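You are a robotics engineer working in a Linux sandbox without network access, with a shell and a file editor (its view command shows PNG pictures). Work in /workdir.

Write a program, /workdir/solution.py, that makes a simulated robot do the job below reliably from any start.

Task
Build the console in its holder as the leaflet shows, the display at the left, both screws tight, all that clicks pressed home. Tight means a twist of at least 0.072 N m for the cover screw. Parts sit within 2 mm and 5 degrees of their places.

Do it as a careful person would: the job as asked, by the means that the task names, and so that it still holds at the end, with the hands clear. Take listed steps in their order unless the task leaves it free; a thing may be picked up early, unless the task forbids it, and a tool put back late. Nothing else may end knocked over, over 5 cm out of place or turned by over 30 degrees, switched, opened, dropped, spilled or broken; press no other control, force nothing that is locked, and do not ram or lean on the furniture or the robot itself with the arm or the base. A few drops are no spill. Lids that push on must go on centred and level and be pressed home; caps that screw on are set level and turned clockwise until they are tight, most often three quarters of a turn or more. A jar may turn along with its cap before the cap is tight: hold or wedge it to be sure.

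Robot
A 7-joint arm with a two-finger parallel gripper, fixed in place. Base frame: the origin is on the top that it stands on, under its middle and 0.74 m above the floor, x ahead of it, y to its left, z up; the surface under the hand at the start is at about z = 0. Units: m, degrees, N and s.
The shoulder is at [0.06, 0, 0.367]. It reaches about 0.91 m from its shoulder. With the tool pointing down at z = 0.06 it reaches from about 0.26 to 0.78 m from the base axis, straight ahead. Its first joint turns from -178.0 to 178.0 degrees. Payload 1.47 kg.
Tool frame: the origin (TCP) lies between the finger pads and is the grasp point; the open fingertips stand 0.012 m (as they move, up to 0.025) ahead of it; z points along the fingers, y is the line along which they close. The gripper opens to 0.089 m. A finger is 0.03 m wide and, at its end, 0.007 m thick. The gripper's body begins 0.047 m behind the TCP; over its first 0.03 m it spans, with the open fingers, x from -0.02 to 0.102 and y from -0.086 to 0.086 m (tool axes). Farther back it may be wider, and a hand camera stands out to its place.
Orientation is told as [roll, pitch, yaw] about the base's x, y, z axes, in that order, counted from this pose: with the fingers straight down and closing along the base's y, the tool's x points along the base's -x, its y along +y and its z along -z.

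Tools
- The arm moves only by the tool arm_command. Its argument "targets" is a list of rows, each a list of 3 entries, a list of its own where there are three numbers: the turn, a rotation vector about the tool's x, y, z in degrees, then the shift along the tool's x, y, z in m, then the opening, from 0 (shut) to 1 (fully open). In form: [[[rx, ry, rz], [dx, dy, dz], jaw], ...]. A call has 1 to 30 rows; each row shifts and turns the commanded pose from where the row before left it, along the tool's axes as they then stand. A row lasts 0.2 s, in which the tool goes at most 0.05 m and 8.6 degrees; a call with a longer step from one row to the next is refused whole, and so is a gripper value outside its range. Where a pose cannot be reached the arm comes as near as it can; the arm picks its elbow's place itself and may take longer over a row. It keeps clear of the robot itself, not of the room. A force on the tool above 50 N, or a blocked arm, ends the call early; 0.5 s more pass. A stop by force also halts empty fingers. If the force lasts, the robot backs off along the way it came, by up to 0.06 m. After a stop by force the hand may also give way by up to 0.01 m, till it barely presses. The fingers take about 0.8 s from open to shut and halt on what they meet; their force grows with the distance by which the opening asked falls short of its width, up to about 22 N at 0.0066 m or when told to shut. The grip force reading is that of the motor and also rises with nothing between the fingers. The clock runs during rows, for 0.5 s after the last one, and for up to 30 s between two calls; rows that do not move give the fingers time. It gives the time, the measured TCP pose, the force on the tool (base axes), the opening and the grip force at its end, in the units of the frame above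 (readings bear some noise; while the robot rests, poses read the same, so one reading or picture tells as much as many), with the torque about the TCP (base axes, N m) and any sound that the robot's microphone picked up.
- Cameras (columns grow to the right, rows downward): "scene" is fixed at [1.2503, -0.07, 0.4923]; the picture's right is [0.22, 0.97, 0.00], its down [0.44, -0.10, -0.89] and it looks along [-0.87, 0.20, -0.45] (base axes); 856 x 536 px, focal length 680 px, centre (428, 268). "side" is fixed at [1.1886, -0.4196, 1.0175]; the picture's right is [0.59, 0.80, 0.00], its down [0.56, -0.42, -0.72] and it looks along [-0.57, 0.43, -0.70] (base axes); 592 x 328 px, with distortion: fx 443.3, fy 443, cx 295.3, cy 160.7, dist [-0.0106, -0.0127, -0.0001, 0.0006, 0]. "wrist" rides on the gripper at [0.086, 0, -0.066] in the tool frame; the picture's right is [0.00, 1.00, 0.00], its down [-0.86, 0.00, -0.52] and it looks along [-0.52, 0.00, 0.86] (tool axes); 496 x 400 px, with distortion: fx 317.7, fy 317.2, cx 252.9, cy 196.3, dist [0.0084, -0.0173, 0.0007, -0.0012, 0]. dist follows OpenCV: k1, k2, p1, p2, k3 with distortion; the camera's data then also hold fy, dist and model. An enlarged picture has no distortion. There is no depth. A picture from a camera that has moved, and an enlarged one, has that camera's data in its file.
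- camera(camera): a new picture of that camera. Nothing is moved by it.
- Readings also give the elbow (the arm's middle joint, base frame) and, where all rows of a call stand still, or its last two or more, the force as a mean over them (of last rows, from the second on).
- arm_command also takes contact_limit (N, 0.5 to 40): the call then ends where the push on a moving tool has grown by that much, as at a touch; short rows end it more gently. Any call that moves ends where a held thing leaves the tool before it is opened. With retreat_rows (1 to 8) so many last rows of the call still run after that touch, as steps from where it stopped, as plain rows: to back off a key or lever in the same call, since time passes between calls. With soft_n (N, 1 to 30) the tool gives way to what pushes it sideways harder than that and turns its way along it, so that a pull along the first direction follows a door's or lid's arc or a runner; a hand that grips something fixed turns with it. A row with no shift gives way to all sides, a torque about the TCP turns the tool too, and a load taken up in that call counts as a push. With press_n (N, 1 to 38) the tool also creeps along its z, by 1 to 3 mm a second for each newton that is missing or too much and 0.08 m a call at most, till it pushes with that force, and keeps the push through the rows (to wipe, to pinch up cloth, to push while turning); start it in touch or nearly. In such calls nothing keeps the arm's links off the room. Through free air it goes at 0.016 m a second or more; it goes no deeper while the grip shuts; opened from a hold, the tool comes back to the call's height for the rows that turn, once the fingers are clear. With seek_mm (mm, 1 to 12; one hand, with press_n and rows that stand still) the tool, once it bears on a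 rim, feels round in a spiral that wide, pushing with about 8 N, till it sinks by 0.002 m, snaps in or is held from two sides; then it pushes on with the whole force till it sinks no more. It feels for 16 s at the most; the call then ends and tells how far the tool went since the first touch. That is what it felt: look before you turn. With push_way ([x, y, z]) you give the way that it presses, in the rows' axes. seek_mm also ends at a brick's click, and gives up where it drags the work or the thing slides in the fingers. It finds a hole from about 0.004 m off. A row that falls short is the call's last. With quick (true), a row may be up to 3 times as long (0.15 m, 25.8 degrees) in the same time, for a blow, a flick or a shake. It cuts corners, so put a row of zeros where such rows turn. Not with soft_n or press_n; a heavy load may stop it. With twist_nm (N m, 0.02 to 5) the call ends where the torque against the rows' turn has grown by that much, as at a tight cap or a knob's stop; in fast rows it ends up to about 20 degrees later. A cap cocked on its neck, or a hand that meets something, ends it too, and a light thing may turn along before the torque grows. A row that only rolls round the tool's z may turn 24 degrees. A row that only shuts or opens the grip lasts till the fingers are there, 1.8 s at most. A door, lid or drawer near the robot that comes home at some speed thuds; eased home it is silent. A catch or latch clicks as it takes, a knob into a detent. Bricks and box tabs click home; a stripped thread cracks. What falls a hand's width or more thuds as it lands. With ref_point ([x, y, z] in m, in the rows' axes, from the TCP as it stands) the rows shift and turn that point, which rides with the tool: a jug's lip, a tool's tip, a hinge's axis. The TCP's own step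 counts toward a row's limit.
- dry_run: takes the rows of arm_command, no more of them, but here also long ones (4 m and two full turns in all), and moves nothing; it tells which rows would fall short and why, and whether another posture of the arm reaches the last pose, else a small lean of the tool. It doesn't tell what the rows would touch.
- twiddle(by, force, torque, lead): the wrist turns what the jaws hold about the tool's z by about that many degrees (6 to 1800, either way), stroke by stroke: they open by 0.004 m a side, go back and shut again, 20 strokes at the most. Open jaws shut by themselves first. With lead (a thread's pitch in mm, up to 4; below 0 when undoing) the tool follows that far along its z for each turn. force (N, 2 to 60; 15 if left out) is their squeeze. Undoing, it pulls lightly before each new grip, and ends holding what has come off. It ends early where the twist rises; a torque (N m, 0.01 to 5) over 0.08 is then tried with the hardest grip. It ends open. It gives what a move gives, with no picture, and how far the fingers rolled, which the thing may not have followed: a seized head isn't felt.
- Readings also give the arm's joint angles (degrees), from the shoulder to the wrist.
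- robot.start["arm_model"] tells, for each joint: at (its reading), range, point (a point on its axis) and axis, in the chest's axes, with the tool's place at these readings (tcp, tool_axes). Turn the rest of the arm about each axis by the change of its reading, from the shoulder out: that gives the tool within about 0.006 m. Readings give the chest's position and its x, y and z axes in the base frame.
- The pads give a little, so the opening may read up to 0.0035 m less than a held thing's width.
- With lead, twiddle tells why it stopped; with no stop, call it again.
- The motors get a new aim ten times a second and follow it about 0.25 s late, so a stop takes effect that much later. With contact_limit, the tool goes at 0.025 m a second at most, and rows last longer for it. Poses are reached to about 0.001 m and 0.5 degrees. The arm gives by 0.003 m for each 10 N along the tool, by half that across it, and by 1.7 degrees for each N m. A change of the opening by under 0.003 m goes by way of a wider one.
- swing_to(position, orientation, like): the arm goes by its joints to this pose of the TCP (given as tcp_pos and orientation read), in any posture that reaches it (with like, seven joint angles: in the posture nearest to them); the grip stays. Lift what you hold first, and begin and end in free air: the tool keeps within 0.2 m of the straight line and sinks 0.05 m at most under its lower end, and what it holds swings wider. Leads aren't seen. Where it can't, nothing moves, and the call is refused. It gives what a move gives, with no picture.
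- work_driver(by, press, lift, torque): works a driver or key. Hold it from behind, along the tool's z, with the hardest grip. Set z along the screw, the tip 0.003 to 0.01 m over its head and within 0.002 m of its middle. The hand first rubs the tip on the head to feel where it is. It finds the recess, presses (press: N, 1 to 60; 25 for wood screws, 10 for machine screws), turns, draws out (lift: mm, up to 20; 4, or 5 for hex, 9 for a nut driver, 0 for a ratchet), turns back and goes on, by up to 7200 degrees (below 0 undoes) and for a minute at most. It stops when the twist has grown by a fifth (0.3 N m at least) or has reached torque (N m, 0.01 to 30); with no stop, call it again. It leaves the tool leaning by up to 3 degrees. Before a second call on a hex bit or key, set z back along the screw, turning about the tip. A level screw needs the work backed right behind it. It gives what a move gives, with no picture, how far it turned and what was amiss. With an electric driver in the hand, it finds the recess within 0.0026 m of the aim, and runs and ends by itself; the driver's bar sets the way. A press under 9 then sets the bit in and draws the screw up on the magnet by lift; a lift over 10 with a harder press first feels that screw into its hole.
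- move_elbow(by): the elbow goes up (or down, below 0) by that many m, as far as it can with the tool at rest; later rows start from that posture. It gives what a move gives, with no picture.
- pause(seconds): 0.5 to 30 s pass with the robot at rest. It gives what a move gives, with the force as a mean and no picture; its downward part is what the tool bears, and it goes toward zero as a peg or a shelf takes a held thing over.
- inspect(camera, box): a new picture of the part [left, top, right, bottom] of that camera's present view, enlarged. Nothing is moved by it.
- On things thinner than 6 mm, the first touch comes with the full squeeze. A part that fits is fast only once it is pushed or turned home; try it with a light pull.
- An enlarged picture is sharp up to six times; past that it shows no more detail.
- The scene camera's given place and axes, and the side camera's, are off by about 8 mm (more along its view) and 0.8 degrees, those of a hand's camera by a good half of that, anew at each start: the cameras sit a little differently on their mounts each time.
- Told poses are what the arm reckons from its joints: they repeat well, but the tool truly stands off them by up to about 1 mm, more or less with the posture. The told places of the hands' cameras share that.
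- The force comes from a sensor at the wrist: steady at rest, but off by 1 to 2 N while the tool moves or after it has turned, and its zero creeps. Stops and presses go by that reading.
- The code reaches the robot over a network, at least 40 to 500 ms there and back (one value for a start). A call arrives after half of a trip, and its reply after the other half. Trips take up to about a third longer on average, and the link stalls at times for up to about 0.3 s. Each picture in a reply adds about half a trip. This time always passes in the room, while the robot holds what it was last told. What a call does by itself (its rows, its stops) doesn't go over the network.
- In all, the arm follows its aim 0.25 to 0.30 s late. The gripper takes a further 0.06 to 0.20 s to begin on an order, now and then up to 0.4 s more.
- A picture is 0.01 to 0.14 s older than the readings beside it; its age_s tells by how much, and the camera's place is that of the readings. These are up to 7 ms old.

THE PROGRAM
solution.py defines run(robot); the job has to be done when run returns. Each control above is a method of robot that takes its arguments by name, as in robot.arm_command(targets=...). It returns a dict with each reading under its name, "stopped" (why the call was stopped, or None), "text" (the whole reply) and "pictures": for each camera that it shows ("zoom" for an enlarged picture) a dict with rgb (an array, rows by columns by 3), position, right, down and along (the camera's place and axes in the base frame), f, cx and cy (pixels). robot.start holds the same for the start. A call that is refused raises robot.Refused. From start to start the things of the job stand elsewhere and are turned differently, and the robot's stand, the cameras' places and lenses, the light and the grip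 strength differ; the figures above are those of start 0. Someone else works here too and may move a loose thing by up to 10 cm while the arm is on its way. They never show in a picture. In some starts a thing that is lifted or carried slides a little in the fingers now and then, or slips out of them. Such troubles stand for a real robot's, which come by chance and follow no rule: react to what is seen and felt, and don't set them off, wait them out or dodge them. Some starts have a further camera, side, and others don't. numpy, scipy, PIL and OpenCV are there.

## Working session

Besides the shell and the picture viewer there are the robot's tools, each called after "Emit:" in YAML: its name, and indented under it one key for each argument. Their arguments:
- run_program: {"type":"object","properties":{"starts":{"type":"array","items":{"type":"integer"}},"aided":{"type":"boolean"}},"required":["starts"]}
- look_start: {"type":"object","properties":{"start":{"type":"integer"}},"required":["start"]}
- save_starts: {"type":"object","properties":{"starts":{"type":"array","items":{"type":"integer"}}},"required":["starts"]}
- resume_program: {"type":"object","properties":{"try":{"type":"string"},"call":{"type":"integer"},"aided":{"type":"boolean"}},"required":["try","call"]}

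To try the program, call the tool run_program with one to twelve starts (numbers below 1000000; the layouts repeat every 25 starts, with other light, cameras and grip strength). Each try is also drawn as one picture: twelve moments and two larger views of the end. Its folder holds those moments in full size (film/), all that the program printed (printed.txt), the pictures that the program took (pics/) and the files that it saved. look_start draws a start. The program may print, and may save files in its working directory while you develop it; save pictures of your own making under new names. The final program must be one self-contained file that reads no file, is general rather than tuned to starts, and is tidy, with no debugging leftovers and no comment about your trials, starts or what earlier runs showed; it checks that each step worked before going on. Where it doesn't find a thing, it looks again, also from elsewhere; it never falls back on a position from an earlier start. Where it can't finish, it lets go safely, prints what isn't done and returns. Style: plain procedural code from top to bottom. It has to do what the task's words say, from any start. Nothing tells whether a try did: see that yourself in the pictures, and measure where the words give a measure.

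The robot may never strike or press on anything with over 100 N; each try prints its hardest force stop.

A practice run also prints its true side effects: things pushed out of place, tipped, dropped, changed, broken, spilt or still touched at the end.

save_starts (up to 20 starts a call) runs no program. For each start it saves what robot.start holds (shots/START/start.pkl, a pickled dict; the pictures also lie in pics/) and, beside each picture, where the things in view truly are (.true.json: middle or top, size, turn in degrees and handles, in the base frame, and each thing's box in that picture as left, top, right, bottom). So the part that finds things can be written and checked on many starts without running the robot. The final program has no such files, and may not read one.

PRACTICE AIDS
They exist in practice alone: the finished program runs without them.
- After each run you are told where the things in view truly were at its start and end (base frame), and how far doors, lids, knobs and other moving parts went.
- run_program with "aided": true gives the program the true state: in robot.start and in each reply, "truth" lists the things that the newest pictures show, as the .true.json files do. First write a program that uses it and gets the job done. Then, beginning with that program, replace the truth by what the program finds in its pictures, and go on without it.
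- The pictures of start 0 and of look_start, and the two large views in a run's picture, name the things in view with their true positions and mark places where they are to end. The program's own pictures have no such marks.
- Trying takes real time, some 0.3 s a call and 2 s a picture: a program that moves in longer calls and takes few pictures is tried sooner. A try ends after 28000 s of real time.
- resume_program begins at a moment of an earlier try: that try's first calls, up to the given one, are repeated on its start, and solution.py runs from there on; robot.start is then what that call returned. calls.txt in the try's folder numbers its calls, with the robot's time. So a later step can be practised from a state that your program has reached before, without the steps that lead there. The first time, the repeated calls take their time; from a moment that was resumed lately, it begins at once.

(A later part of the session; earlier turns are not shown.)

View /workdir/view/m1.jpg

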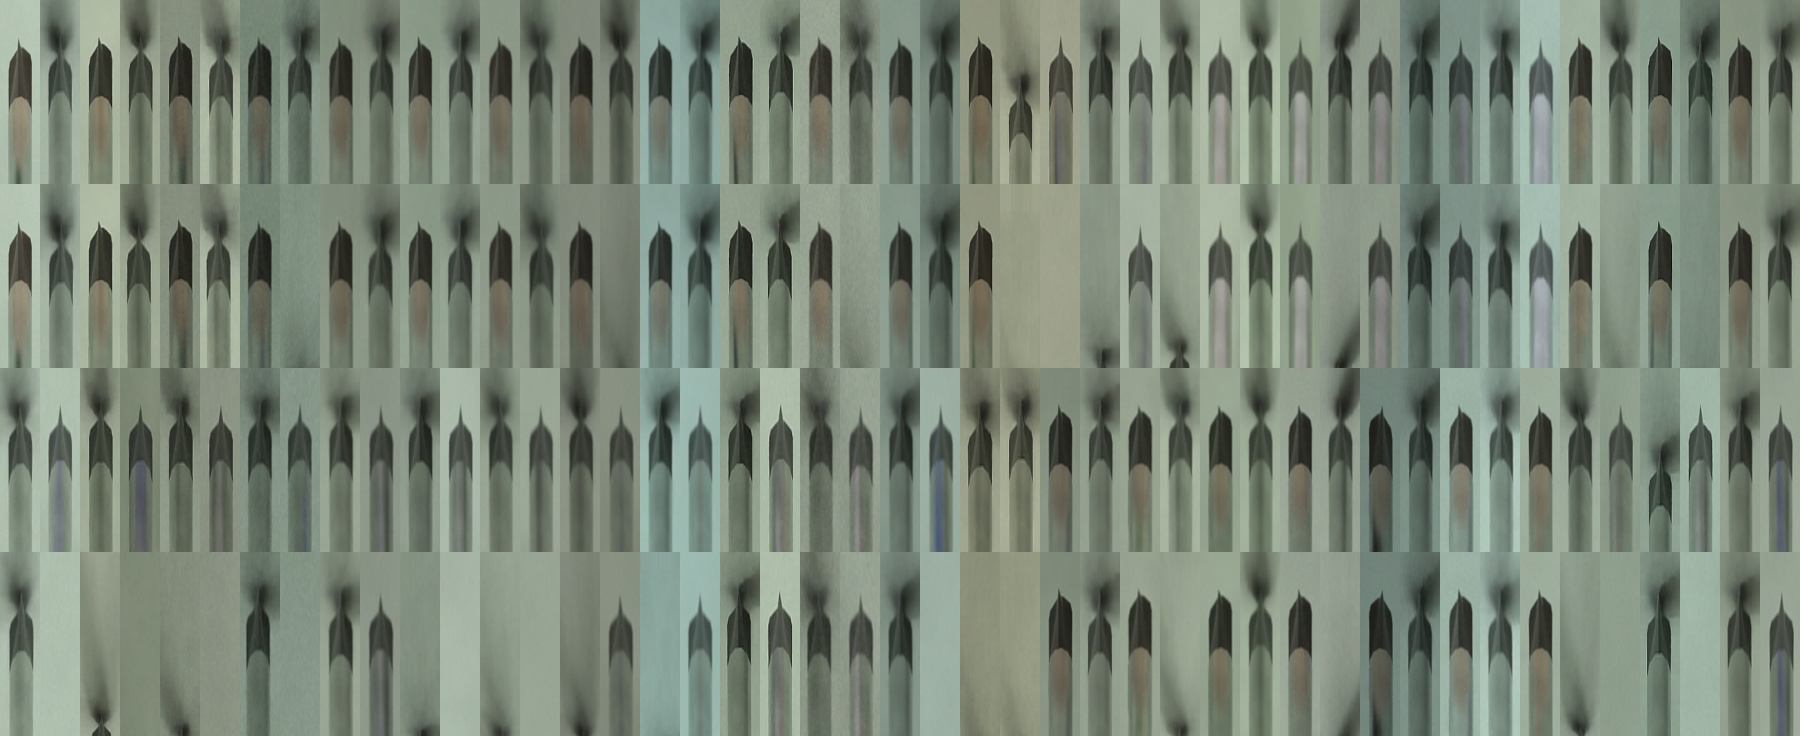

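```bash
cd /workdir && wc -l src/*.py && cat dev/ed.py && cat /tmp/md.py && cat /tmp/s2.py
```

```text
   65 src/a_head.py
   57 src/b_shape.py
  168 src/c_parts.py
  217 src/d_fit.py
  221 src/e_arm.py
  184 src/f_route.py
  383 src/g_find.py
  260 src/h_grip.py
  209 src/i_build.py
  200 src/j_screw.py
   43 src/k_run.py
 2007 total
def sub(f,a,b,n=1):
    p=f'/workdir/src/{f}.py' if '/' not in f else f'/workdir/{f}'; s=open(p).read()
    assert s.count(a)>=1,(f,a); assert n==0 or s.count(a)==n,(f,a,s.count(a)); open(p,'w').write(s.replace(a,b))
def redef(f,name,text):
    import re
    p=f'/workdir/src/{f}.py' if '/' not in f else f'/workdir/{f}'; s=open(p).read()
    m=re.search(rf'^def {name}\(.*?(?=^\S|\Z)',s.replace(f'def {name}(',f'def {name}(',1),re.S|re.M)
    i=s.index(f'def {name}('); m=re.search(r'^\S',s[i+4:].split('\n',1)[1],re.M); j=len(s) if m is None else i+4+len(s[i+4:].split('\n',1)[0])+1+m.start()
    open(p,'w').write(s[:i]+(text.strip('\n')+'\n\n\n' if text.strip() else '')+s[j:])
def aim_at_bit(pose, view):
    """Swivels the driver about its handle till its bit lies on a dark patch, with light at both sides and on the shaft."""
    patches = [(3, y + dy, z + dz) for y, z in ((0, 14.5), (0, 20), (-5.2, 13), (5.2, 13)) for dy in (-1, 0, 1) for dz in (-2, 0, 2)]
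    poses = [pose @ shift(z=160) @ turn(across, along) @ shift(z=-160)
             for across in np.arange(-1.5, 1.6, 0.25) for along in np.arange(-10, 10, 0.125)]
    spots = pixels(view, np.concatenate([apply(pose, patches) for pose in poses])).reshape(len(poses), -1, 2)
    bit, shaft, *sides = np.log(sample(view["light"], spots).reshape(len(poses), 4, -1).mean(2) + 10).T
    return poses[np.argmax(np.min([shaft, *sides], 0) + shaft - 2 * bit)]


def measure_driver(rig, *a):
    """Measures how the driver sits in the hand, with the table behind its tip; tells whether it was seen well."""
    shape, pose = driver_shape(), rig["tool"] @ rig["held"] @ DRIVER_TIP
    views = [look(rig, corners((45, 33, 206), pose, 8)), look(rig, corners((50, 20, 40), pose, 10))]
    for span in (6, 2):
        pose = search(shape, [aim_at_bit(pose, views[1])], views[:1], (span, 2, span), pose)[0]
    for reach in (2, 0.8):
        pose, share = refine(shape, aim_at_bit(pose, views[1]), views, (2, 1, 2, 1, 2, 0.01), pose @ shift(z=165), reach)
    SH.append(share)
    if share > 0.6:
        rig["held"] = inverse(rig["tool"]) @ pose @ inverse(DRIVER_TIP)
    return share > 0.6
SH=[]
import sys; AA=sys.argv[1:]; sys.argv=['x']
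exec(open('/workdir/dev/v2.py').read())
np.set_printoptions(precision=2,suppress=True,linewidth=200)
exec(open(AA[1]).read())
D=[d for d in pickle.load(open('/tmp/drv.pkl','rb')) if not d[1][0]['tag'].startswith('tighten')]
def strip(b,tip):
    ax=-tip/length(tip); z=np.arange(-6,40,0.25)[:,None,None]; y=np.arange(-5,5,0.25)[None,:,None]
    P=tip+z*ax+y*np.array([0,1,0])+3*np.cross(ax,[0,1,0])
    return sample(b['light'],pixels(b,apply(b['tool'],P.reshape(-1,3))).reshape(*P.shape[:2],2)).astype(np.uint8)
rng=np.random.default_rng(0); E=[]; ims=[]
for run,(a,b),pose,tip in D[int(AA[0])::2]:
    for v in(a,b): v.update(light=v['rgb'].astype(np.float32),hiders=[(finger_solids(v['width']),v['tool'])])
    H=inverse(a['tool'])@pose
    piv=(H@shift(z=165))[:3,3]; zax=(piv-tip)/length(piv-tip); x=H[:3,0]-zax*(zax@H[:3,0]); x/=length(x); H=np.eye(4); H[:3]=np.c_[x,np.cross(zax,x),zax,tip]
    row=[]
    for sw,sl in((0,0),(2.5,-2),(-5,2),(6,3)):
        rig=dict(tool=a['tool'],held=shift(sl*rng.uniform(-1,1),0,sl)@turn(y=sw)@H@inverse(DRIVER_TIP)); n=[0]
        def look(rig,p): n[0]+=1; return (b,a)[n[0]%2]
        ok=measure_driver(rig); t=driver_tip(rig); row.append(t-tip if ok else [99,99,99])
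    E.append(row); ims.append(np.vstack([strip(b,tip),strip(b,t)]))
E=np.array(E); print(x,len(E),'fail',(E[:,:,0]==99).sum(0),'spread',np.percentile(np.ptp(E,1),[50,90,100],axis=0).T.tolist().__str__()[:0],np.percentile(np.ptp(E,1),[50,90,100],axis=0).T,'vs logged',np.percentile(E[:,0],[0,10,50,90,100],axis=0).T,np.percentile(SH,[0,10,50]))
cv2.imwrite(f'/tmp/st{AA[0]}.png',np.hstack(ims)[...,::-1])
```

```bash
cd /workdir && cat src/j_screw.py src/k_run.py
```

```text
# ---------------------------------------------------------------- the screwdriver
# It is taken steeply from behind and then tipped on the table till it points along the fingers.

STEEP = 58.0
FROM_BEHIND = shift(-70, 0, 26.3) @ turn(z=180) @ DOWN @ turn(y=STEEP)
STROKE = 270.0
LONG_STROKES = 6
BIT_PUSH = 8.0
BIT_PLAY = 11.0
SEATING = 0.03
TIGHT = 0.115
ZERO_DRIFT = 0.001
SCREW_HEIGHT = 17.5


def driver_tip(rig):
    """Where the driver's tip is, in the tool's frame."""
    return (rig["held"] @ DRIVER_TIP)[:3, 3]


def slant_of(rig):
    """The angle by which the driver's tip stands off the tool's axis, toward the camera."""
    return np.degrees(np.arctan2(*driver_tip(rig)[[0, 2]]))


def measure_driver(rig, swivel):
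    """Measures how the driver sits in the hand; tells whether it was seen well."""
    shape, tip = driver_shape(), rig["tool"] @ rig["held"] @ DRIVER_TIP
    views = [look(rig, corners((33 + 6 * swivel, 33, 206), tip, 8)), look(rig, corners((20 + 6 * swivel, 20, 40), tip, 10))]
    fits = []
    for tilt in np.arange(-swivel, swivel + 0.1, 0.75):
        pose = rig["tool"] @ turn(y=tilt) @ rig["held"] @ DRIVER_TIP
        pose = search(shape, [pose], views[:1], (3, 3, 2 + swivel), pose)[0]
        for reach in (2, 0.8):
            pose, share = refine(shape, pose, views, (2, 1, 2, 1, 2, 0.01), pose @ shift(z=165), reach)
        fits.append((pose, share))
    pose, share = max(fits, key=lambda fit: fit[1])
    if share > 0.6:
        rig["held"] = inverse(rig["tool"]) @ pose @ inverse(DRIVER_TIP)
    return share > 0.6 or (swivel < 9 and measure_driver(rig, 9))


def tipping_pose(rig, site, slant):
    """The tool's pose, turned as the site is, with the driver at this slant and its tip on the site."""
    return site @ shift(*-apply(turn(y=slant), (0, 0, length(driver_tip(rig)))))


def tipping_site(rig, lean, slants, near):
    """A spot on the table, and a way to lean the hand, where there is room to tip the driver through these slants."""
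    things, hand = obstacles(rig, "driver"), hand_points(33 + FINGER_ROOM)
    for spot in free_spots(rig, "driver", near):
        for yaw in (0, 30, -30, 60, -60, 90, -90, 120, -120, 150, -150, 180):
            site = spot @ turn(z=180 + yaw) @ DOWN @ turn(y=lean)
            tools = [tipping_pose(rig, site, slant) for slant in slants]
            drivers = [site @ turn(y=slant) @ turn(x=180) @ inverse(DRIVER_TIP) for slant in slants]
            if all(in_reach(tool, 25) and cv2.pointPolygonTest(rig["table"], tuple(tool[:2, 3]), True) > 45 for tool in tools):
                if min(gaps_to(things[1:], hand, tools).min(), gaps_to(things[1:], part_points("driver"), drivers).min()) > 20:
                    if all(effort(rig, tool, hand, things) < EASY for tool in tools):
                        return site
    raise RuntimeError("there is no room on the table to turn the screwdriver")


def tip_driver(rig, lean, slant, near):
    """Sets the driver's tip on the table and lowers the hand round it, so that it swivels between the fingers."""
    site = tipping_site(rig, lean, (slant_of(rig), slant), near)
    if not carry(rig, shift(z=25) @ tipping_pose(rig, site, slant_of(rig)) @ rig["held"]):
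        return False
    measure_driver(rig, 3)
    first = slant_of(rig)
    move(rig, [shift(z=10) @ tipping_pose(rig, site, first)])
    touch(rig, shift(z=-3) @ tipping_pose(rig, site, first), 2.0)
    move(rig, [shift(z=-1) @ tipping_pose(rig, site, angle) for angle in np.linspace(first, slant, 9)], step=6.0)
    rig["held"] = turn(y=slant - first) @ rig["held"]
    return still_held(rig)


def line_up_driver(rig):
    """Swivels the driver till its tip lies on the tool's axis; tells whether it does."""
    if not tip_driver(rig, -42, 4, rig["tool"]):
        return False
    for _ in range(4):
        measure_driver(rig, 2.25)
        tip = driver_tip(rig)
        if tip[0] < 3.5:
            break
        move(rig, [rig["aim"] @ shift(tip[0] - 1.5, 0, tip[2] - length(tip))], step=5.0)
        rig["held"] = turn(y=-slant_of(rig)) @ rig["held"]
    return still_held(rig)


def lay_driver_down(rig, near):
    if tip_driver(rig, STEEP, 23.0, near):
        tip = rig["tool"] @ rig["held"] @ DRIVER_TIP
        release(rig, upright(*tip[:2, 3], 0, yaw_of(rig["tool"])) @ shift(-DRIVER_TIP[0, 3]), 14)


def over_screw(rig, name, roll, height, centring=1.2):
    """The tool's pose with the driver's tip this high over the head of the loose screw.

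    The hand circles round the tip, but keeps a little nearer to the screw, which draws the tip toward the tool's axis.
    """
    head, tip = seat_of(rig, name) @ shift(z=SCREW_HEIGHT + height), driver_tip(rig)
    tip[:2] *= max(0.0, 1 - centring / (length(tip[:2]) + 1e-9))
    return upright(*head[:3, 3], bearing_of(head) + roll + 180) @ DOWN @ shift(*-tip)


def tip_height(rig, name):
    return rig["tool"][2, 3] - over_screw(rig, name, 0, 0)[2, 3]


def roll_through(rig, poses):
    reply = note(rig, rig["robot"].arm_command(targets=rows_through(rig["aim"], poses, 0)))
    rig["aim"] = rig["tool"] if reply["stopped"] else poses[-1]


def torque(rig):
    return rig["reply"]["wrist_torque"][2]


def drive(rig, name, roll, angle):
    """Turns the bit clockwise from this roll while pushing on it; gives the torque that is then read."""
    height = tip_height(rig, name)
    turned = np.r_[0, np.linspace(2, angle - 2, int(angle / 12) + 2), angle, angle]
    poses = [bearing_down(rig, over_screw(rig, name, roll - part, height - part / 450), BIT_PUSH) for part in turned]
    roll_through(rig, poses)
    return torque(rig)


def stroke(rig, name, step):
    """Sets the bit into the screw, turns it step by step as far as the wrist goes or till it is tight, and lifts it out.

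    The bit is eased back into its play first, or it would cling and lift the console.
    Gives the twist that the screw bore. The sensor's zero wanders as the wrist rolls, so that is told by how far
    the reading falls as the bit lets go.
    """
    touch(rig, shift(z=-9 - tip_height(rig, name)) @ rig["aim"], 2.0, 1.0)
    swing(rig, over_screw(rig, name, STROKE / 2, tip_height(rig, name)))
    roll, twist, tare = STROKE / 2, 0.0, torque(rig)
    while roll > -STROKE / 2 - 25 * (twist > SEATING) and twist < TIGHT and still_held(rig):
        angle = 6.0 if twist > SEATING else min(step, 90.0 if roll > 100 else roll + STROKE / 2)
        reading = drive(rig, name, roll, angle)
        tare += min(0.7 * (reading - tare), ZERO_DRIFT * angle)
        roll, twist = roll - angle, reading - tare
    height, roll = tip_height(rig, name), roll + BIT_PLAY / 2
    move(rig, [bearing_down(rig, over_screw(rig, name, roll, height), 4)], settle=1)
    move(rig, [over_screw(rig, name, roll, height), over_screw(rig, name, roll, height + 7)], step=4.0)
    borne = tare + twist - torque(rig)
    roll_through(rig, [rig["aim"] @ turn(z=-part) for part in np.linspace(0, STROKE / 2 - roll, 15)[1:]])
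    return borne


def tighten(rig, name):
    """Runs a screw down with the driver till it bears the twist, twice over if that comes early; tells whether it does."""
    if not carry(rig, over_screw(rig, name, STROKE / 2, 12) @ rig["held"]):
        return False
    twists = [0.0]
    for _ in range(20):
        if not measure_driver(rig, 1.5) or length(driver_tip(rig) - [0, 0, 174]) > 18:
            return False
        seat = seat_of(rig, name)
        measure_built(rig, "cover", look(rig, corners((50, 50, 18), seat)), seat, [(PARTS["driver"]["shape"], rig["tool"] @ rig["held"])])
        move(rig, [over_screw(rig, name, STROKE / 2, min(3.0, tip_height(rig, name)), centring=0)], settle=1)
        due = rig["strokes"][name] >= LONG_STROKES
        twists.append(stroke(rig, name, 6.0 if twists[-1] > SEATING + 0.01 else 18.0 if due else 180.0))
        rig["strokes"][name] += 1
        if not still_held(rig) or min(twists[-1 if due else -2:]) > TIGHT:
            return still_held(rig)
        swing(rig, rig["aim"], postures(rig, rig["aim"])[0])
    raise RuntimeError(f"the {name} does not get tight")


def put_driver_back(rig, home):
    places = [home @ shift(x, y) for x, y in ((0, 0), (15, 0), (-15, 0), (0, 15), (0, -15), (30, 0), (-30, 0))]
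    for place in places:
        grips = [(grip, width, 0) for _, grip, width in islice(workable(rig, "driver", moving_grips("driver", place)), 4)]
        if grips:
            fetch(rig, "driver", grips)
            if set_down(rig, place):
                return
    raise RuntimeError("the screwdriver could not be put back")


def tighten_screws(rig):
    loose = list(SCREWS)
    for _ in range(4):
        fetch(rig, "driver", [(FROM_BEHIND, 33, 0)])
        if line_up_driver(rig):
            while loose and still_held(rig) and tighten(rig, loose[0]):
                loose.pop(0)
        if still_held(rig):
            lay_driver_down(rig, rig["homes"]["driver"])
        if not loose:
            put_driver_back(rig, rig["homes"]["driver"])
            if not lies_in_seat(rig, "cover"):
                rig["built"].remove("cover")
                fit_part(rig, "cover")
            return
    raise RuntimeError("the screws could not be tightened")


# ---------------------------------------------------------------- the job

STEPS = ["shell", "display board", "key board", "beeper", "green button", "yellow button", "red button", "cover",
         "left screw", "right screw", "tightening the screws", "window", "knob", "safety tag"]


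def new_rig(robot):
    rig = {"robot": robot, "model": robot.start["arm_model"], "wrist": make_view(robot.start["pictures"]["wrist"]),
           "opening": WIDE_OPEN, "holding": None, "held": None, "finger sights": [], "table": np.zeros((0, 2)),
           "fixtures": {}, "poses": {}, "homes": {}, "last seen": {}, "misses": [], "dead ends": [], "built": [],
           "strokes": dict.fromkeys(SCREWS, 0)}
    note(rig, robot.start)
    rig.update(aim=rig["tool"], mount=inverse(rig["tool"]) @ rig["wrist"]["told"])
    return rig


def stand_clear(rig):
    """Sets down what the hand still holds, and lifts the hand away."""
    if still_held(rig):
        if rig["holding"] == "driver" and driver_tip(rig)[2] > 150:
            lay_driver_down(rig, rig["tool"])
        else:
            put_aside(rig)
    rise(rig)


def run(robot):
    rig, steps = new_rig(robot), list(STEPS)
    try:
        survey(rig)
        while steps:
            if steps[0] in PARTS:
                fit_part(rig, steps[0])
            else:
                tighten_screws(rig)
            steps.pop(0)
        print("The console is built.")
    except (RuntimeError, robot.Refused) as trouble:
        print(f"Stopped because {trouble}. Not done: {', '.join(steps)}.")
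    try:
        stand_clear(rig)
    except (RuntimeError, robot.Refused) as trouble:
        print(f"The hand could not stand clear: {trouble}.")
```

```bash
cd /workdir && cat src/a_head.py src/b_shape.py src/d_fit.py src/e_arm.py
```

```text
"""Builds the console in its holder, step by step as the leaflet shows.

Lengths are in millimetres and angles in degrees. A pose is a 4 x 4 matrix. A part's own
frame has its origin in the middle of its foot, with x along the console, toward its right.
"""
from itertools import islice

import cv2
import numpy as np
from scipy.sparse.csgraph import shortest_path
from scipy.spatial.transform import Rotation


# ---------------------------------------------------------------- poses

def shift(x=0.0, y=0.0, z=0.0):
    pose = np.eye(4)
    pose[:3, 3] = x, y, z
    return pose


def turn(x=0.0, y=0.0, z=0.0):
    pose = np.eye(4)
    pose[:3, :3] = cv2.Rodrigues(np.radians([float(x), float(y), float(z)]))[0]
    return pose


def upright(x, y, z=0.0, yaw=0.0):
    return shift(x, y, z) @ turn(z=yaw)


def inverse(pose):
    back = np.eye(4)
    back[:3, :3] = pose[:3, :3].T
    back[:3, 3] = -pose[:3, :3].T @ pose[:3, 3]
    return back


def apply(pose, points):
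    return np.asarray(points, float) @ pose[:3, :3].T + pose[:3, 3]


def from_six(six):
    return shift(*six[:3]) @ turn(*six[3:])


def to_six(pose):
    return np.r_[pose[:3, 3], Rotation.from_matrix(pose[:3, :3]).as_rotvec(degrees=True)]


def yaw_of(pose):
    return np.degrees(np.arctan2(pose[1, 0], pose[0, 0]))


def tilt_of(pose):
    return np.degrees(np.arccos(np.clip(pose[2, 2], -1, 1)))


def wrap(angle, period=360.0):
    return (angle + period / 2) % period - period / 2


def length(vector):
    return np.linalg.norm(vector, axis=-1)


# ---------------------------------------------------------------- shapes
# A shape is a list of items: edges that show in a picture ("edge"), round posts whose
# flanks show ("post"), and convex solids that hide what is behind them ("solid").

def line(a, b, gap=1.5):
    a, b = np.array(a, float), np.array(b, float)
    count = max(2, int(round(length(b - a) / gap)))
    points = a + np.outer((np.arange(count) + 0.5) / count, b - a)
    return [("edge", points, np.tile((b - a) / length(b - a), (count, 1)))]


def rectangle(x, y, z, long, wide, gap=1.5):
    corners = [(x + i * long / 2, y + j * wide / 2, z) for i, j in ((-1, -1), (1, -1), (1, 1), (-1, 1))]
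    return sum((line(corners[i - 1], corners[i], gap) for i in range(4)), [])


def circle(x, y, z, radius, count=32):
    angle = (np.arange(count) + 0.5) * 2 * np.pi / count
    cos, sin = np.cos(angle), np.sin(angle)
    return [("edge", np.c_[x + radius * cos, y + radius * sin, z + 0 * cos], np.c_[-sin, cos, 0 * cos])]


def solid_box(x, y, low, high, long, wide):
    limits = [x + long / 2, y + wide / 2, high, long / 2 - x, wide / 2 - y, -low]
    return [("solid", np.r_[np.eye(3), -np.eye(3)], np.array(limits, float))]


def solid_round(x, y, low, high, radius):
    angle = np.arange(20) * np.pi / 10
    normals = np.r_[np.c_[np.cos(angle), np.sin(angle), 0 * angle], [[0, 0, 1], [0, 0, -1]]]
    return [("solid", normals, np.r_[normals[:20] @ [x, y, 0] + 0.987 * radius, high, -low])]


def block(x, y, low, high, long, wide, gap=1.5):
    items = rectangle(x, y, low, long, wide, gap) + rectangle(x, y, high, long, wide, gap)
    for i, j in ((-1, -1), (1, -1), (1, 1), (-1, 1)):
        items += line((x + i * long / 2, y + j * wide / 2, low), (x + i * long / 2, y + j * wide / 2, high), gap)
    return items + solid_box(x, y, low, high, long, wide)


def post(x, y, low, high, radius, count=8):
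    heights = low + (high - low) * (np.arange(count) + 0.5) / count
    rings = np.array([(x, y, z, radius) for z in heights], float)
    return [("post", rings, np.array([0.0, 0.0, 1.0]))] + solid_round(x, y, low, high, radius)


def placed(shape, pose):
    """The same shape, taken to a pose."""
    items = []
    for kind, first, second in shape:
        if kind == "solid":
            items.append((kind, first @ pose[:3, :3].T, second + first @ pose[:3, :3].T @ pose[:3, 3]))
        else:
            items.append((kind, np.c_[apply(pose, first[:, :3]), first[:, 3:]], second @ pose[:3, :3].T))
    return items


# ---------------------------------------------------------------- fitting shapes to pictures

def make_view(picture):
    """A picture without distortion, with its camera's pose as it was told."""
    rgb, f, fy = picture["rgb"], picture["f"], picture.get("fy", picture["f"])
    centre = np.array([picture["cx"], picture["cy"]]) - 0.5
    if np.any(picture.get("dist", 0)):
        lens = np.array([[f, 0, centre[0]], [0, fy, centre[1]], [0, 0, 1]])
        maps = cv2.initUndistortRectifyMap(lens, np.array(picture["dist"], float), None, lens,
                                           rgb.shape[1::-1], cv2.CV_32FC1)
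        rgb = cv2.remap(rgb, *maps, cv2.INTER_CUBIC, borderMode=cv2.BORDER_REPLICATE)
    pose = shift(*1000 * np.array(picture["position"]))
    pose[:3, :3] = Rotation.from_matrix(np.c_[picture["right"], picture["down"], picture["along"]]).as_matrix()
    return {"rgb": rgb, "light": rgb.astype(np.float32), "f": np.array([f, fy]),
            "centre": centre, "told": pose, "pose": pose, "hiders": []}


def pixels(view, points):
    local = (np.asarray(points, float) - view["pose"][:3, 3]) @ view["pose"][:3, :3]
    return view["centre"] + view["f"] * local[..., :2] / np.maximum(local[..., 2:], 1.0)


def on_level(view, uv, height):
    """Where the rays through these pixels meet a level plane."""
    flat = (np.asarray(uv, float) - view["centre"]) / view["f"]
    rays = np.concatenate([flat, np.ones_like(flat[..., :1])], -1) @ view["pose"][:3, :3].T
    eye = view["pose"][:3, 3]
    return eye + rays * (height - eye[2]) / np.minimum(rays[..., 2:], -1e-3)


def inside(view, uv, margin=2):
    rows, columns = view["rgb"].shape[:2]
    return np.all((uv > margin) & (uv < np.array([columns, rows]) - 1 - margin), -1)


def sample(image, uv):
    uv = np.asarray(uv, np.float32)
    grid = uv.reshape(len(uv), -1, 2)
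    values = cv2.remap(image, grid[..., 0], grid[..., 1], cv2.INTER_LINEAR, borderMode=cv2.BORDER_REPLICATE)
    return values.reshape(uv.shape[:-1] + image.shape[2:])


def hidden(points, eye, things):
    """Which points lie behind a solid of these (shape, pose) pairs, seen from the eye."""
    covered = np.zeros(len(points), bool)
    for shape, pose in things:
        back = inverse(pose)
        local = apply(back, points)
        rays = apply(back, eye) - local
        for kind, normals, limits in shape:
            if kind == "solid":
                rate = normals @ rays.T + 1e-9
                cut = (limits[:, None] - 0.12 - normals @ local.T) / rate
                covered |= np.where(rate < 0, cut, 0).max(0, initial=0) < np.where(rate > 0, cut, 1).min(0, initial=1)
    return covered


def outline(shape, pose, view, others=()):
    """Points on the edges that the view can show, and the edges' directions, in the shape's frame."""
    eye = apply(inverse(pose), view["pose"][:3, 3])
    points, ways = [], []
    for kind, first, second in shape:
        if kind == "edge":
            points.append(first)
            ways.append(second)
        elif kind == "post":
            across = np.cross(second, eye - first[0, :3])
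            cos = first[:, 3:] / max(length(across), 1e-6)
            for side in (-1, 1) if cos.max() < 0.66 else ():
                points.append(first[:, :3] + cos * (cos * np.cross(across, second) + side * np.sqrt(1 - cos ** 2) * across))
                ways.append(np.tile(second, (len(first), 1)))
    points, ways = np.concatenate(points), np.concatenate(ways)
    keep = inside(view, pixels(view, apply(pose, points)), 4)
    keep &= np.abs(np.sum(ways * (eye - points), 1)) < 0.985 * length(eye - points)
    points, ways = points[keep], ways[keep]
    keep = ~hidden(apply(pose, points), view["pose"][:3, 3], [(shape, pose), *view["hiders"], *others])
    return points[keep], ways[keep]


def outlines(shape, pose, views, others, most=10000):
    """Each view that shows enough of the shape, with so many points of its outline at the most, and their directions."""
    seen = []
    for view in views:
        points, ways = outline(shape, pose, view, others)
        thinned = np.linspace(0, len(points) - 1, min(len(points), most)).round().astype(int)
        seen += [(view, points[thinned], ways[thinned])] * (len(points) >= 8)
    return seen


def drawn(view, pose, points, ways):
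    """The pixels of edge points, and the edges' normals in the picture."""
    uv = pixels(view, apply(pose, points))
    along = pixels(view, apply(pose, points + 0.1 * ways)) - uv
    return uv, along[:, ::-1] * [1, -1] / (length(along)[:, None] + 1e-12)


def nearest_edges(view, uv, normals, reach):
    """How far along each normal the likeliest edge lies (pixels), and how clear it is (0 to 1)."""
    steps = np.arange(-np.ceil(reach) - 2, np.ceil(reach) + 2.1, 0.5)
    sideways = (normals[:, ::-1] * [1, -1])[:, None, None] * np.array([-2.0, -1.0, 0.0, 1.0, 2.0])[:, None]
    profile = sample(view["light"], uv[:, None, None] + normals[:, None, None] * steps[:, None, None] + sideways).mean(2)
    slope = length(profile[:, 4:] + profile[:, 3:-1] - profile[:, 1:-3] - profile[:, :-4]) / 3
    before, middle, after, steps = slope[:, :-2], slope[:, 1:-1], slope[:, 2:], steps[3:-3]
    contrast = middle / (profile[:, 3:-3].mean(2) + 40)
    clear = contrast ** 2 / (contrast ** 2 + 0.025 ** 2)
    merit = (middle >= before) * (middle > after) * clear * contrast ** 0.3 * np.exp(-(steps / reach) ** 2)
    best = np.arange(len(uv)), merit.argmax(1)
    bend = np.minimum(before[best] - 2 * middle[best] + after[best], -1e-9)
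    found = merit[best] > 0
    return (steps[best[1]] + 0.25 * (before[best] - after[best]) / bend) * found, clear[best] * found


def gap_rates(view, pose, points, normals, frame):
    """How far the points move along their normals as the shape shifts along, and turns about, the frame's axes."""
    local = apply(inverse(frame) @ pose, points)
    uv = pixels(view, apply(frame, local))
    moved = [pixels(view, apply(frame @ from_six(0.01 * unit), local)) for unit in np.eye(6)]
    return np.sum((moved - uv) * normals, -1).T / 0.01


def scale_at(view, point):
    """Pixels to the millimetre at a point."""
    return view["f"][0] / max(1.0, (point - view["pose"][:3, 3]) @ view["pose"][:3, 2])


def edge_gaps(view, pose, points, ways, reach, slack=0.14):
    """For edge points: their normals in the picture, the gaps to the nearest edges, weights, and which are met."""
    uv, normals = drawn(view, pose, points, ways)
    scale = scale_at(view, apply(pose, points.mean(0)))
    width = max(1.6, 1.15 * slack * scale, reach * scale)
    gaps, clear = nearest_edges(view, uv, normals, width)
    weights = clear * np.maximum(0, 1 - (gaps / (1.1 * width)) ** 2) ** 2 / (0.8 + 0.06 * scale) ** 2
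    return normals, gaps, weights, (np.abs(gaps) < max(0.9, slack * scale)) * np.minimum(1, 1.6 * clear)


def refine(shape, pose, views, spread, frame=None, reach=0.8, others=(), expected=None):
    """Draws a shape onto the nearest edges of the views.

    spread tells how far it may be from the expected pose along and about the frame's axes.
    Returns the pose and the share of its outline that lies on edges.
    """
    frame = pose if frame is None else frame
    stiffness = 1 / np.maximum(np.array(spread, float), 1e-4) ** 2
    expected = pose if expected is None else expected
    share, seen, slack = 0.0, [], 0.32 if any(shape is rough for rough in ROUGH_SHAPES) else 0.14
    for index, narrowing in enumerate((1, 1, 0.7, 0.5, 0.35, 0.25, 0.2, 0.2)):
        if index in (0, 3):
            seen = outlines(shape, pose, views, others)
            if not seen:
                return pose, 0.0
        matrix = np.diag(stiffness)
        pull = -stiffness * to_six(inverse(frame) @ pose @ inverse(expected) @ frame)
        hits = []
        for view, points, ways in seen:
            normals, gaps, weights, met = edge_gaps(view, pose, points, ways, reach * narrowing, slack)
            rates = gap_rates(view, pose, points, normals, frame)
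            matrix += rates.T @ (rates * weights[:, None])
            pull += rates.T @ (gaps * weights)
            hits.append(met)
        pose = frame @ from_six(np.linalg.solve(matrix, pull)) @ inverse(frame) @ pose
        share = np.concatenate(hits).mean()
    return from_six(to_six(pose)), share


def edge_maps(view, shrink):
    """How clear an edge is (0 to 255) at each pixel of the shrunk picture, for each of twelve directions."""
    if ("maps", shrink) not in view:
        tone = np.log(view["light"] + 40)
        tone = cv2.resize(tone, None, fx=1 / shrink, fy=1 / shrink, interpolation=cv2.INTER_AREA)
        tone = cv2.GaussianBlur(tone, (0, 0), 0.6)
        tone -= 0.8 * cv2.GaussianBlur(tone, (0, 0), 3.0)
        du, dv = cv2.Sobel(tone, -1, 1, 0, scale=0.125), cv2.Sobel(tone, -1, 0, 1, scale=0.125)
        uu, uv, vv = (du * du).sum(2), (du * dv).sum(2), (dv * dv).sum(2)
        floor = 0.02 ** 2 + 0.5 * cv2.GaussianBlur(uu + vv, (0, 0), 2.0)
        maps = []
        for angle in np.arange(12) * np.pi / 12:
            cos, sin = float(np.cos(angle)), float(np.sin(angle))
            power = uu * cos * cos + 2 * uv * cos * sin + vv * sin * sin
            clear = cv2.GaussianBlur(power / (power + floor) * (power / (uu + vv + 1e-9)) ** 4, (0, 0), 0.7)
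            maps.append(np.pad(255 * clear + 0.5, 1).astype(np.uint8))
        view["maps", shrink] = np.array(maps)
    return view["maps", shrink]


def edge_merits(view, pose, points, ways, shifts, shrink):
    """For each of the shifts, the summed clearness of the edges that the shifted points lie on."""
    maps, normals = edge_maps(view, shrink), drawn(view, pose, points, ways)[1]
    index = np.round(np.arctan2(normals[:, 1:], normals[:, :1]) * 12 / np.pi).astype(np.int32) % 12
    local = apply(inverse(view["pose"]) @ pose, points).T.astype(np.float32)[:, :, None]
    moves = (shifts @ view["pose"][:3, :3]).T.astype(np.float32)
    nearness = 1 / (local[2] + moves[2])
    for axis, limit in ((1, maps.shape[1]), (0, maps.shape[2])):
        place = (local[axis] + moves[axis]) * nearness * float(view["f"][axis] / shrink)
        place += float((view["centre"][axis] + 0.5) / shrink + 1)
        index = index * limit + place.clip(0, limit - 1).astype(np.int32)
    return maps.take(index).sum(0, np.uint16) / 255


def search(shape, poses, views, spans, frame=np.eye(4), others=(), grain=0.5):
    """Tries each pose at every shift within the spans along the frame's axes; gives the best and its merit."""
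    best, outlined = (poses[0], 0.0), None
    for pose in poses:
        if outlined is None or np.abs(pose - outlined)[:3, :3].max() > 0.15:
            outlined, seen = pose, outlines(shape, pose, views, others, 200)
        if seen:
            scale = scale_at(seen[0][0], apply(pose, seen[0][1].mean(0)))
            shrink = int(np.clip(round(grain * scale), 1, 12))
            grid = np.meshgrid(*[np.arange(-count, count + 1) for count in np.int32(np.array(spans) * scale / shrink)])
            shifts = np.stack(grid, -1).reshape(-1, 3) @ frame[:3, :3].T * shrink / scale
            merit = sum(edge_merits(view, pose, points, ways, shifts, shrink) for view, points, ways in seen)
            merit /= sum(len(points) + 10 for _, points, _ in seen)
            if merit.max() > best[1]:
                best = shift(*shifts[merit.argmax()]) @ pose, float(merit.max())
    return best


# ---------------------------------------------------------------- the arm and its camera
# "rig" is a dict with all that the program knows: the robot, its commanded pose ("aim"), its
# measured pose ("tool"), the camera's mount, and where the things lie.

DOWN = turn(y=180)
WIDE_OPEN = 88.9
SHOULDER = np.array([60.0, 0.0, 367.0])
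JOINT_STIFFNESS = 1000 * np.array([1500, 1500, 1000, 1000, 1000, 800, 800])
JOINT_ROOM = np.array([25, 8, 25, 5, 25, 10, 25])
WRIST_GIVE = 0.3


def note(rig, reply):
    tool = shift(*1000 * np.array(reply["tcp_pos"]))
    tool[:3, :3] = Rotation.from_euler("xyz", reply["orientation"], degrees=True).as_matrix()
    rig.update(reply=reply, tool=tool @ DOWN, width=1000 * reply["width"])
    return reply


def between(start, goals, step=45.0, angle=8.0):
    """The poses, a row apart, on straight lines through the goals."""
    poses = []
    for goal in goals:
        way = to_six(inverse(start) @ goal)
        count = int(max(length(way[:3]) / step, length(way[3:]) / angle)) + 1
        poses += [start @ from_six(way * (index + 1) / count) for index in range(count)]
        start = goal
    return poses


def rows_through(start, poses, opening):
    ways = [to_six(inverse(first) @ second) for first, second in zip([start] + poses, poses)]
    return [[way[3:].tolist(), (way[:3] / 1000).tolist(), float(np.clip(opening / WIDE_OPEN, 0, 1))] for way in ways]


def move(rig, goals, step=45.0, settle=2, **options):
    """Moves through the goals; gives the reason if the robot stopped on the way."""
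    poses = between(rig["aim"], goals, step) + [goals[-1]] * settle
    for first in range(0, len(poses), 30):
        batch = poses[first:first + 30]
        reply = note(rig, rig["robot"].arm_command(targets=rows_through(rig["aim"], batch, rig["opening"]), **options))
        rig["aim"] = rig["tool"] if reply["stopped"] else batch[-1]
        if reply["stopped"]:
            return reply["stopped"]
    return None


def set_fingers(rig, opening):
    rig["opening"] = opening
    move(rig, [rig["aim"]], settle=1)


def swing(rig, goal, like=None):
    """Goes to a pose by the joints, which also ties the commanded pose to it anew."""
    orientation = Rotation.from_matrix((goal @ DOWN)[:3, :3]).as_euler("xyz", degrees=True)
    like = rig["reply"]["joint angles"] if like is None else like
    reply = note(rig, rig["robot"].swing_to(position=(goal[:3, 3] / 1000).tolist(), orientation=orientation.tolist(),
                                            like=[float(angle) for angle in like]))
    rig["aim"] = rig["tool"] if reply["stopped"] else goal
    return reply["stopped"]


def arm_at(rig, angles):
    """A point on each joint's axis, the axes, and the tool's pose, at these joint angles."""
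    model, link, points, axes = rig["model"], shift(z=SHOULDER[2]), [], []
    for point, axis, angle in zip(1000 * np.array(model["point"]), np.array(model["axis"]), angles - np.array(model["at"])):
        points.append(apply(link, point))
        axes.append(link[:3, :3] @ axis)
        step = turn(*axis * angle)
        step[:3, 3] = point - step[:3, :3] @ point
        link = link @ step
    tool = shift(*1000 * np.array(model["tcp"]))
    tool[:3, :3] = np.transpose(model["tool_axes"])
    return np.array(points), np.array(axes), link @ tool


def posture(rig, goal, seed):
    """Joint angles near the seed that put the tool at the goal with the elbow up, or None."""
    angles, (low, high) = np.array(seed, float), np.transpose(rig["model"]["range"])
    for index in range(22):
        points, axes, tool = arm_at(rig, angles)
        error = np.r_[(goal - tool)[:3, 3] / 300, cv2.Rodrigues(goal[:3, :3] @ tool[:3, :3].T)[0][:, 0]]
        rates = np.c_[np.cross(axes, tool[:3, 3] - points) / 300, axes].T
        wish = (np.clip(angles, low + JOINT_ROOM, high - JOINT_ROOM) - angles - angles * [0, 0, 0.6, 0, 0.1, 0, 0]) * (index < 16)
        change = wish + rates.T @ np.linalg.solve(rates @ rates.T + 1e-4 * np.eye(6), np.degrees(error) - rates @ wish)
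        angles += change * min(1, 30 / np.abs(change).max(initial=1e-9))
    return angles if length(error) < 0.003 and np.all((angles > low + 4) & (angles < high - 4)) else None


def postures(rig, goal):
    """The different postures that put the tool at the goal, the easiest first."""
    wrist = apply(goal, (0, 0, -247)) - SHOULDER
    bearing, found = np.degrees(np.arctan2(wrist[1], wrist[0])), []
    for forearm, bend in ((0, 30), (70, 40), (-70, 40), (0, -30), (140, -60), (-140, -60)):
        seed = np.array([bearing, length(wrist[:2]) / 10 - 10, 0, 190 - length(wrist[:2]) / 7, forearm, bend, 0])
        seed[6] = yaw_of(inverse(arm_at(rig, seed)[2]) @ goal)
        angles = posture(rig, goal, seed)
        if angles is not None and strain(angles) < 2.2 + tilt_of(goal @ DOWN) / 14 and all(np.abs(angles - other).max() > 20 for other in found):
            found.append(angles)
        if found and strain(found[-1]) < 0.8:
            break
    return sorted(found, key=strain)


def strain(angles):
    return (angles[2] / 60) ** 2 + (angles[4] / 120) ** 2 + (min(0, angles[5]) / 40) ** 2 + (angles[6] / 150) ** 4


def give(rig):
    """How far the arm yields to each newton that pushes the tool upward: a shift and a turn, in base axes."""
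    points, axes, tool = arm_at(rig, rig["reply"]["joint angles"])
    levers = np.cross(axes, tool[:3, 3] - points)
    return levers[:, 2] / JOINT_STIFFNESS @ np.c_[levers, np.degrees(axes)] + [0, 0, WRIST_GIVE, 0, 0, 0]


def bearing_down(rig, pose, load):
    """The pose to ask for so that the yielding arm stands at this one while it pushes down with the load."""
    lead = -give(rig) * (load - np.array([2, 2, 0, 2, 2, 2]))
    return shift(*pose[:3, 3]) @ from_six(lead) @ shift(*-pose[:3, 3]) @ pose


def force(rig):
    return np.array(rig["reply"].get("mean force") or rig["reply"]["force"])


def heard(rig, sound):
    return any(line.startswith("heard") and sound in line for line in rig["reply"]["text"].splitlines())


def touch(rig, goal, limit=3.0, step=3.0):
    """Goes on to the goal slowly, and stops where the tool meets something."""
    way = (goal - rig["aim"])[:3, 3] / length((goal - rig["aim"])[:3, 3])
    move(rig, [goal], step=step, settle=0, contact_limit=limit)
    rig["aim"] = shift(*way * (way @ (rig["aim"] - goal)[:3, 3])) @ goal


def push(rig, goal, wanted):
    """Goes down toward the goal till the tool meets something, and pushes on till it bears the wanted force.

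    The arm yields outward as well as upward, so each step leans against that. The load is taken off
    again at the end. Gives the height that was reached, and whether something snapped in.
    """
    tare, spot, snapped, asked = force(rig), goal.copy(), False, 0.0
    for _ in range(24):
        if asked == 0:
            touch(rig, shift(z=goal[2, 3] - spot[2, 3]) @ spot)
        load, spot[2, 3] = force(rig) - tare, rig["tool"][2, 3]
        snapped = snapped or heard(rig, "snap")
        if load[2] > wanted - 1 or spot[2, 3] < goal[2, 3] + 0.6 or length(spot[:2, 3] - goal[:2, 3]) > 2.5:
            break
        spot[:2, 3] += 0.25 * load[:2]
        asked = min(asked, 1.5 * load[2] + 2) + min(4, wanted - load[2])
        if move(rig, [bearing_down(rig, spot, asked)], settle=1):
            break
        snapped = snapped or heard(rig, "snap")
        asked *= force(rig)[2] - tare[2] > 0.8
    spot[2, 3] = rig["tool"][2, 3]
    move(rig, [spot], step=4.0, settle=1)
    return spot[2, 3], snapped


def corners(size, pose, margin=0.0):
    long, wide, high = np.array(size) / [2, 2, 1] + margin
    return apply(pose, [(x, y, z) for x in (-long, long) for y in (-wide, wide) for z in (-margin, high)])


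def look(rig, points=None):
    """A view from the hand camera, enlarged round the points if some are given."""
    camera = dict(rig["wrist"], pose=rig["tool"] @ rig["mount"])
    if points is None:
        picture = rig["robot"].camera(camera="wrist")["pictures"]["wrist"]
    else:
        limit = np.array(camera["rgb"].shape[1::-1])
        uv = np.clip(pixels(camera, points), 0, limit)
        half = limit * np.clip(((uv.max(0) - uv.min(0)) / limit).max(), 1 / 5, 1) / 2
        middle = np.clip((uv.max(0) + uv.min(0)) / 2, half, limit - half)
        box = [int(round(value)) for value in (*(middle - half), *(middle + half))]
        picture = rig["robot"].inspect(camera="wrist", box=box)["pictures"]["zoom"]
    return dict(make_view(picture), pose=camera["pose"], tool=rig["tool"],
                hiders=[(finger_solids(rig["width"]), rig["tool"]), (STAND[:1], np.eye(4))])


def calibrate_mount(rig):
    """Finds how the hand camera sits on the hand, from the outline of the open fingers."""
    shape, tool = open_fingers_shape(), rig["tool"]
    views = [dict(look(rig, corners((44, 22, 28), tool @ shift(0, y, -10))), hiders=[]) for y in (-51, 51)]
    camera, best = views[0]["pose"], (tool, 0.0)
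    for view in views:
        for depth in range(-27, 28, 3):
            pose = search(shape, [shift(*camera[:3, 2] * depth) @ tool], [view], (16, 16, 0), camera)[0]
            for reach in (1.5, 0.8):
                pose, share = refine(shape, pose, views, (9, 9, 9, 0.7, 0.7, 0.7), camera, reach, expected=tool)
            best = max(best, (pose, share), key=lambda fit: fit[1])
    if best[1] > 0.75:
        rig["mount"] = inverse(best[0]) @ camera
        rig["finger sights"] = [(view, shape, best[0]) for view in views]


def polish_mount(rig, sights, holder):
    """Fits the camera's mount and the holder's pose together, to sights of the holder and of the fingers.

    A sight is a view, a shape, and the pose at which that view alone shows the shape. Gives the holder's pose.
    """
    marks = []
    for view, shape, pose in sights:
        points, ways = outline(shape, pose, view)
        normals, gaps, weights, _ = edge_gaps(view, pose, points, ways, 0.2)
        marks.append((view, shape is HOLDER, points, pixels(view, apply(pose, points)) + gaps[:, None] * normals, normals, weights))
    for _ in range(4):
        matrix, pull = np.diag([1.0] * 9 + [1e8, 1e8, 1.0]), np.zeros(12)
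        for view, of_holder, points, uv, normals, weights in marks:
            view, pose = dict(view, pose=view["tool"] @ rig["mount"]), holder if of_holder else view["tool"]
            rates = np.c_[-gap_rates(view, pose, points, normals, view["pose"]),
                          gap_rates(view, pose, points, normals, holder) * of_holder]
            matrix += rates.T @ (rates * weights[:, None])
            pull += rates.T @ (np.sum((uv - pixels(view, apply(pose, points))) * normals, 1) * weights)
        change = np.linalg.solve(matrix, pull)
        rig["mount"], holder = rig["mount"] @ from_six(change[:6]), holder @ from_six(change[6:])
    return holder
```

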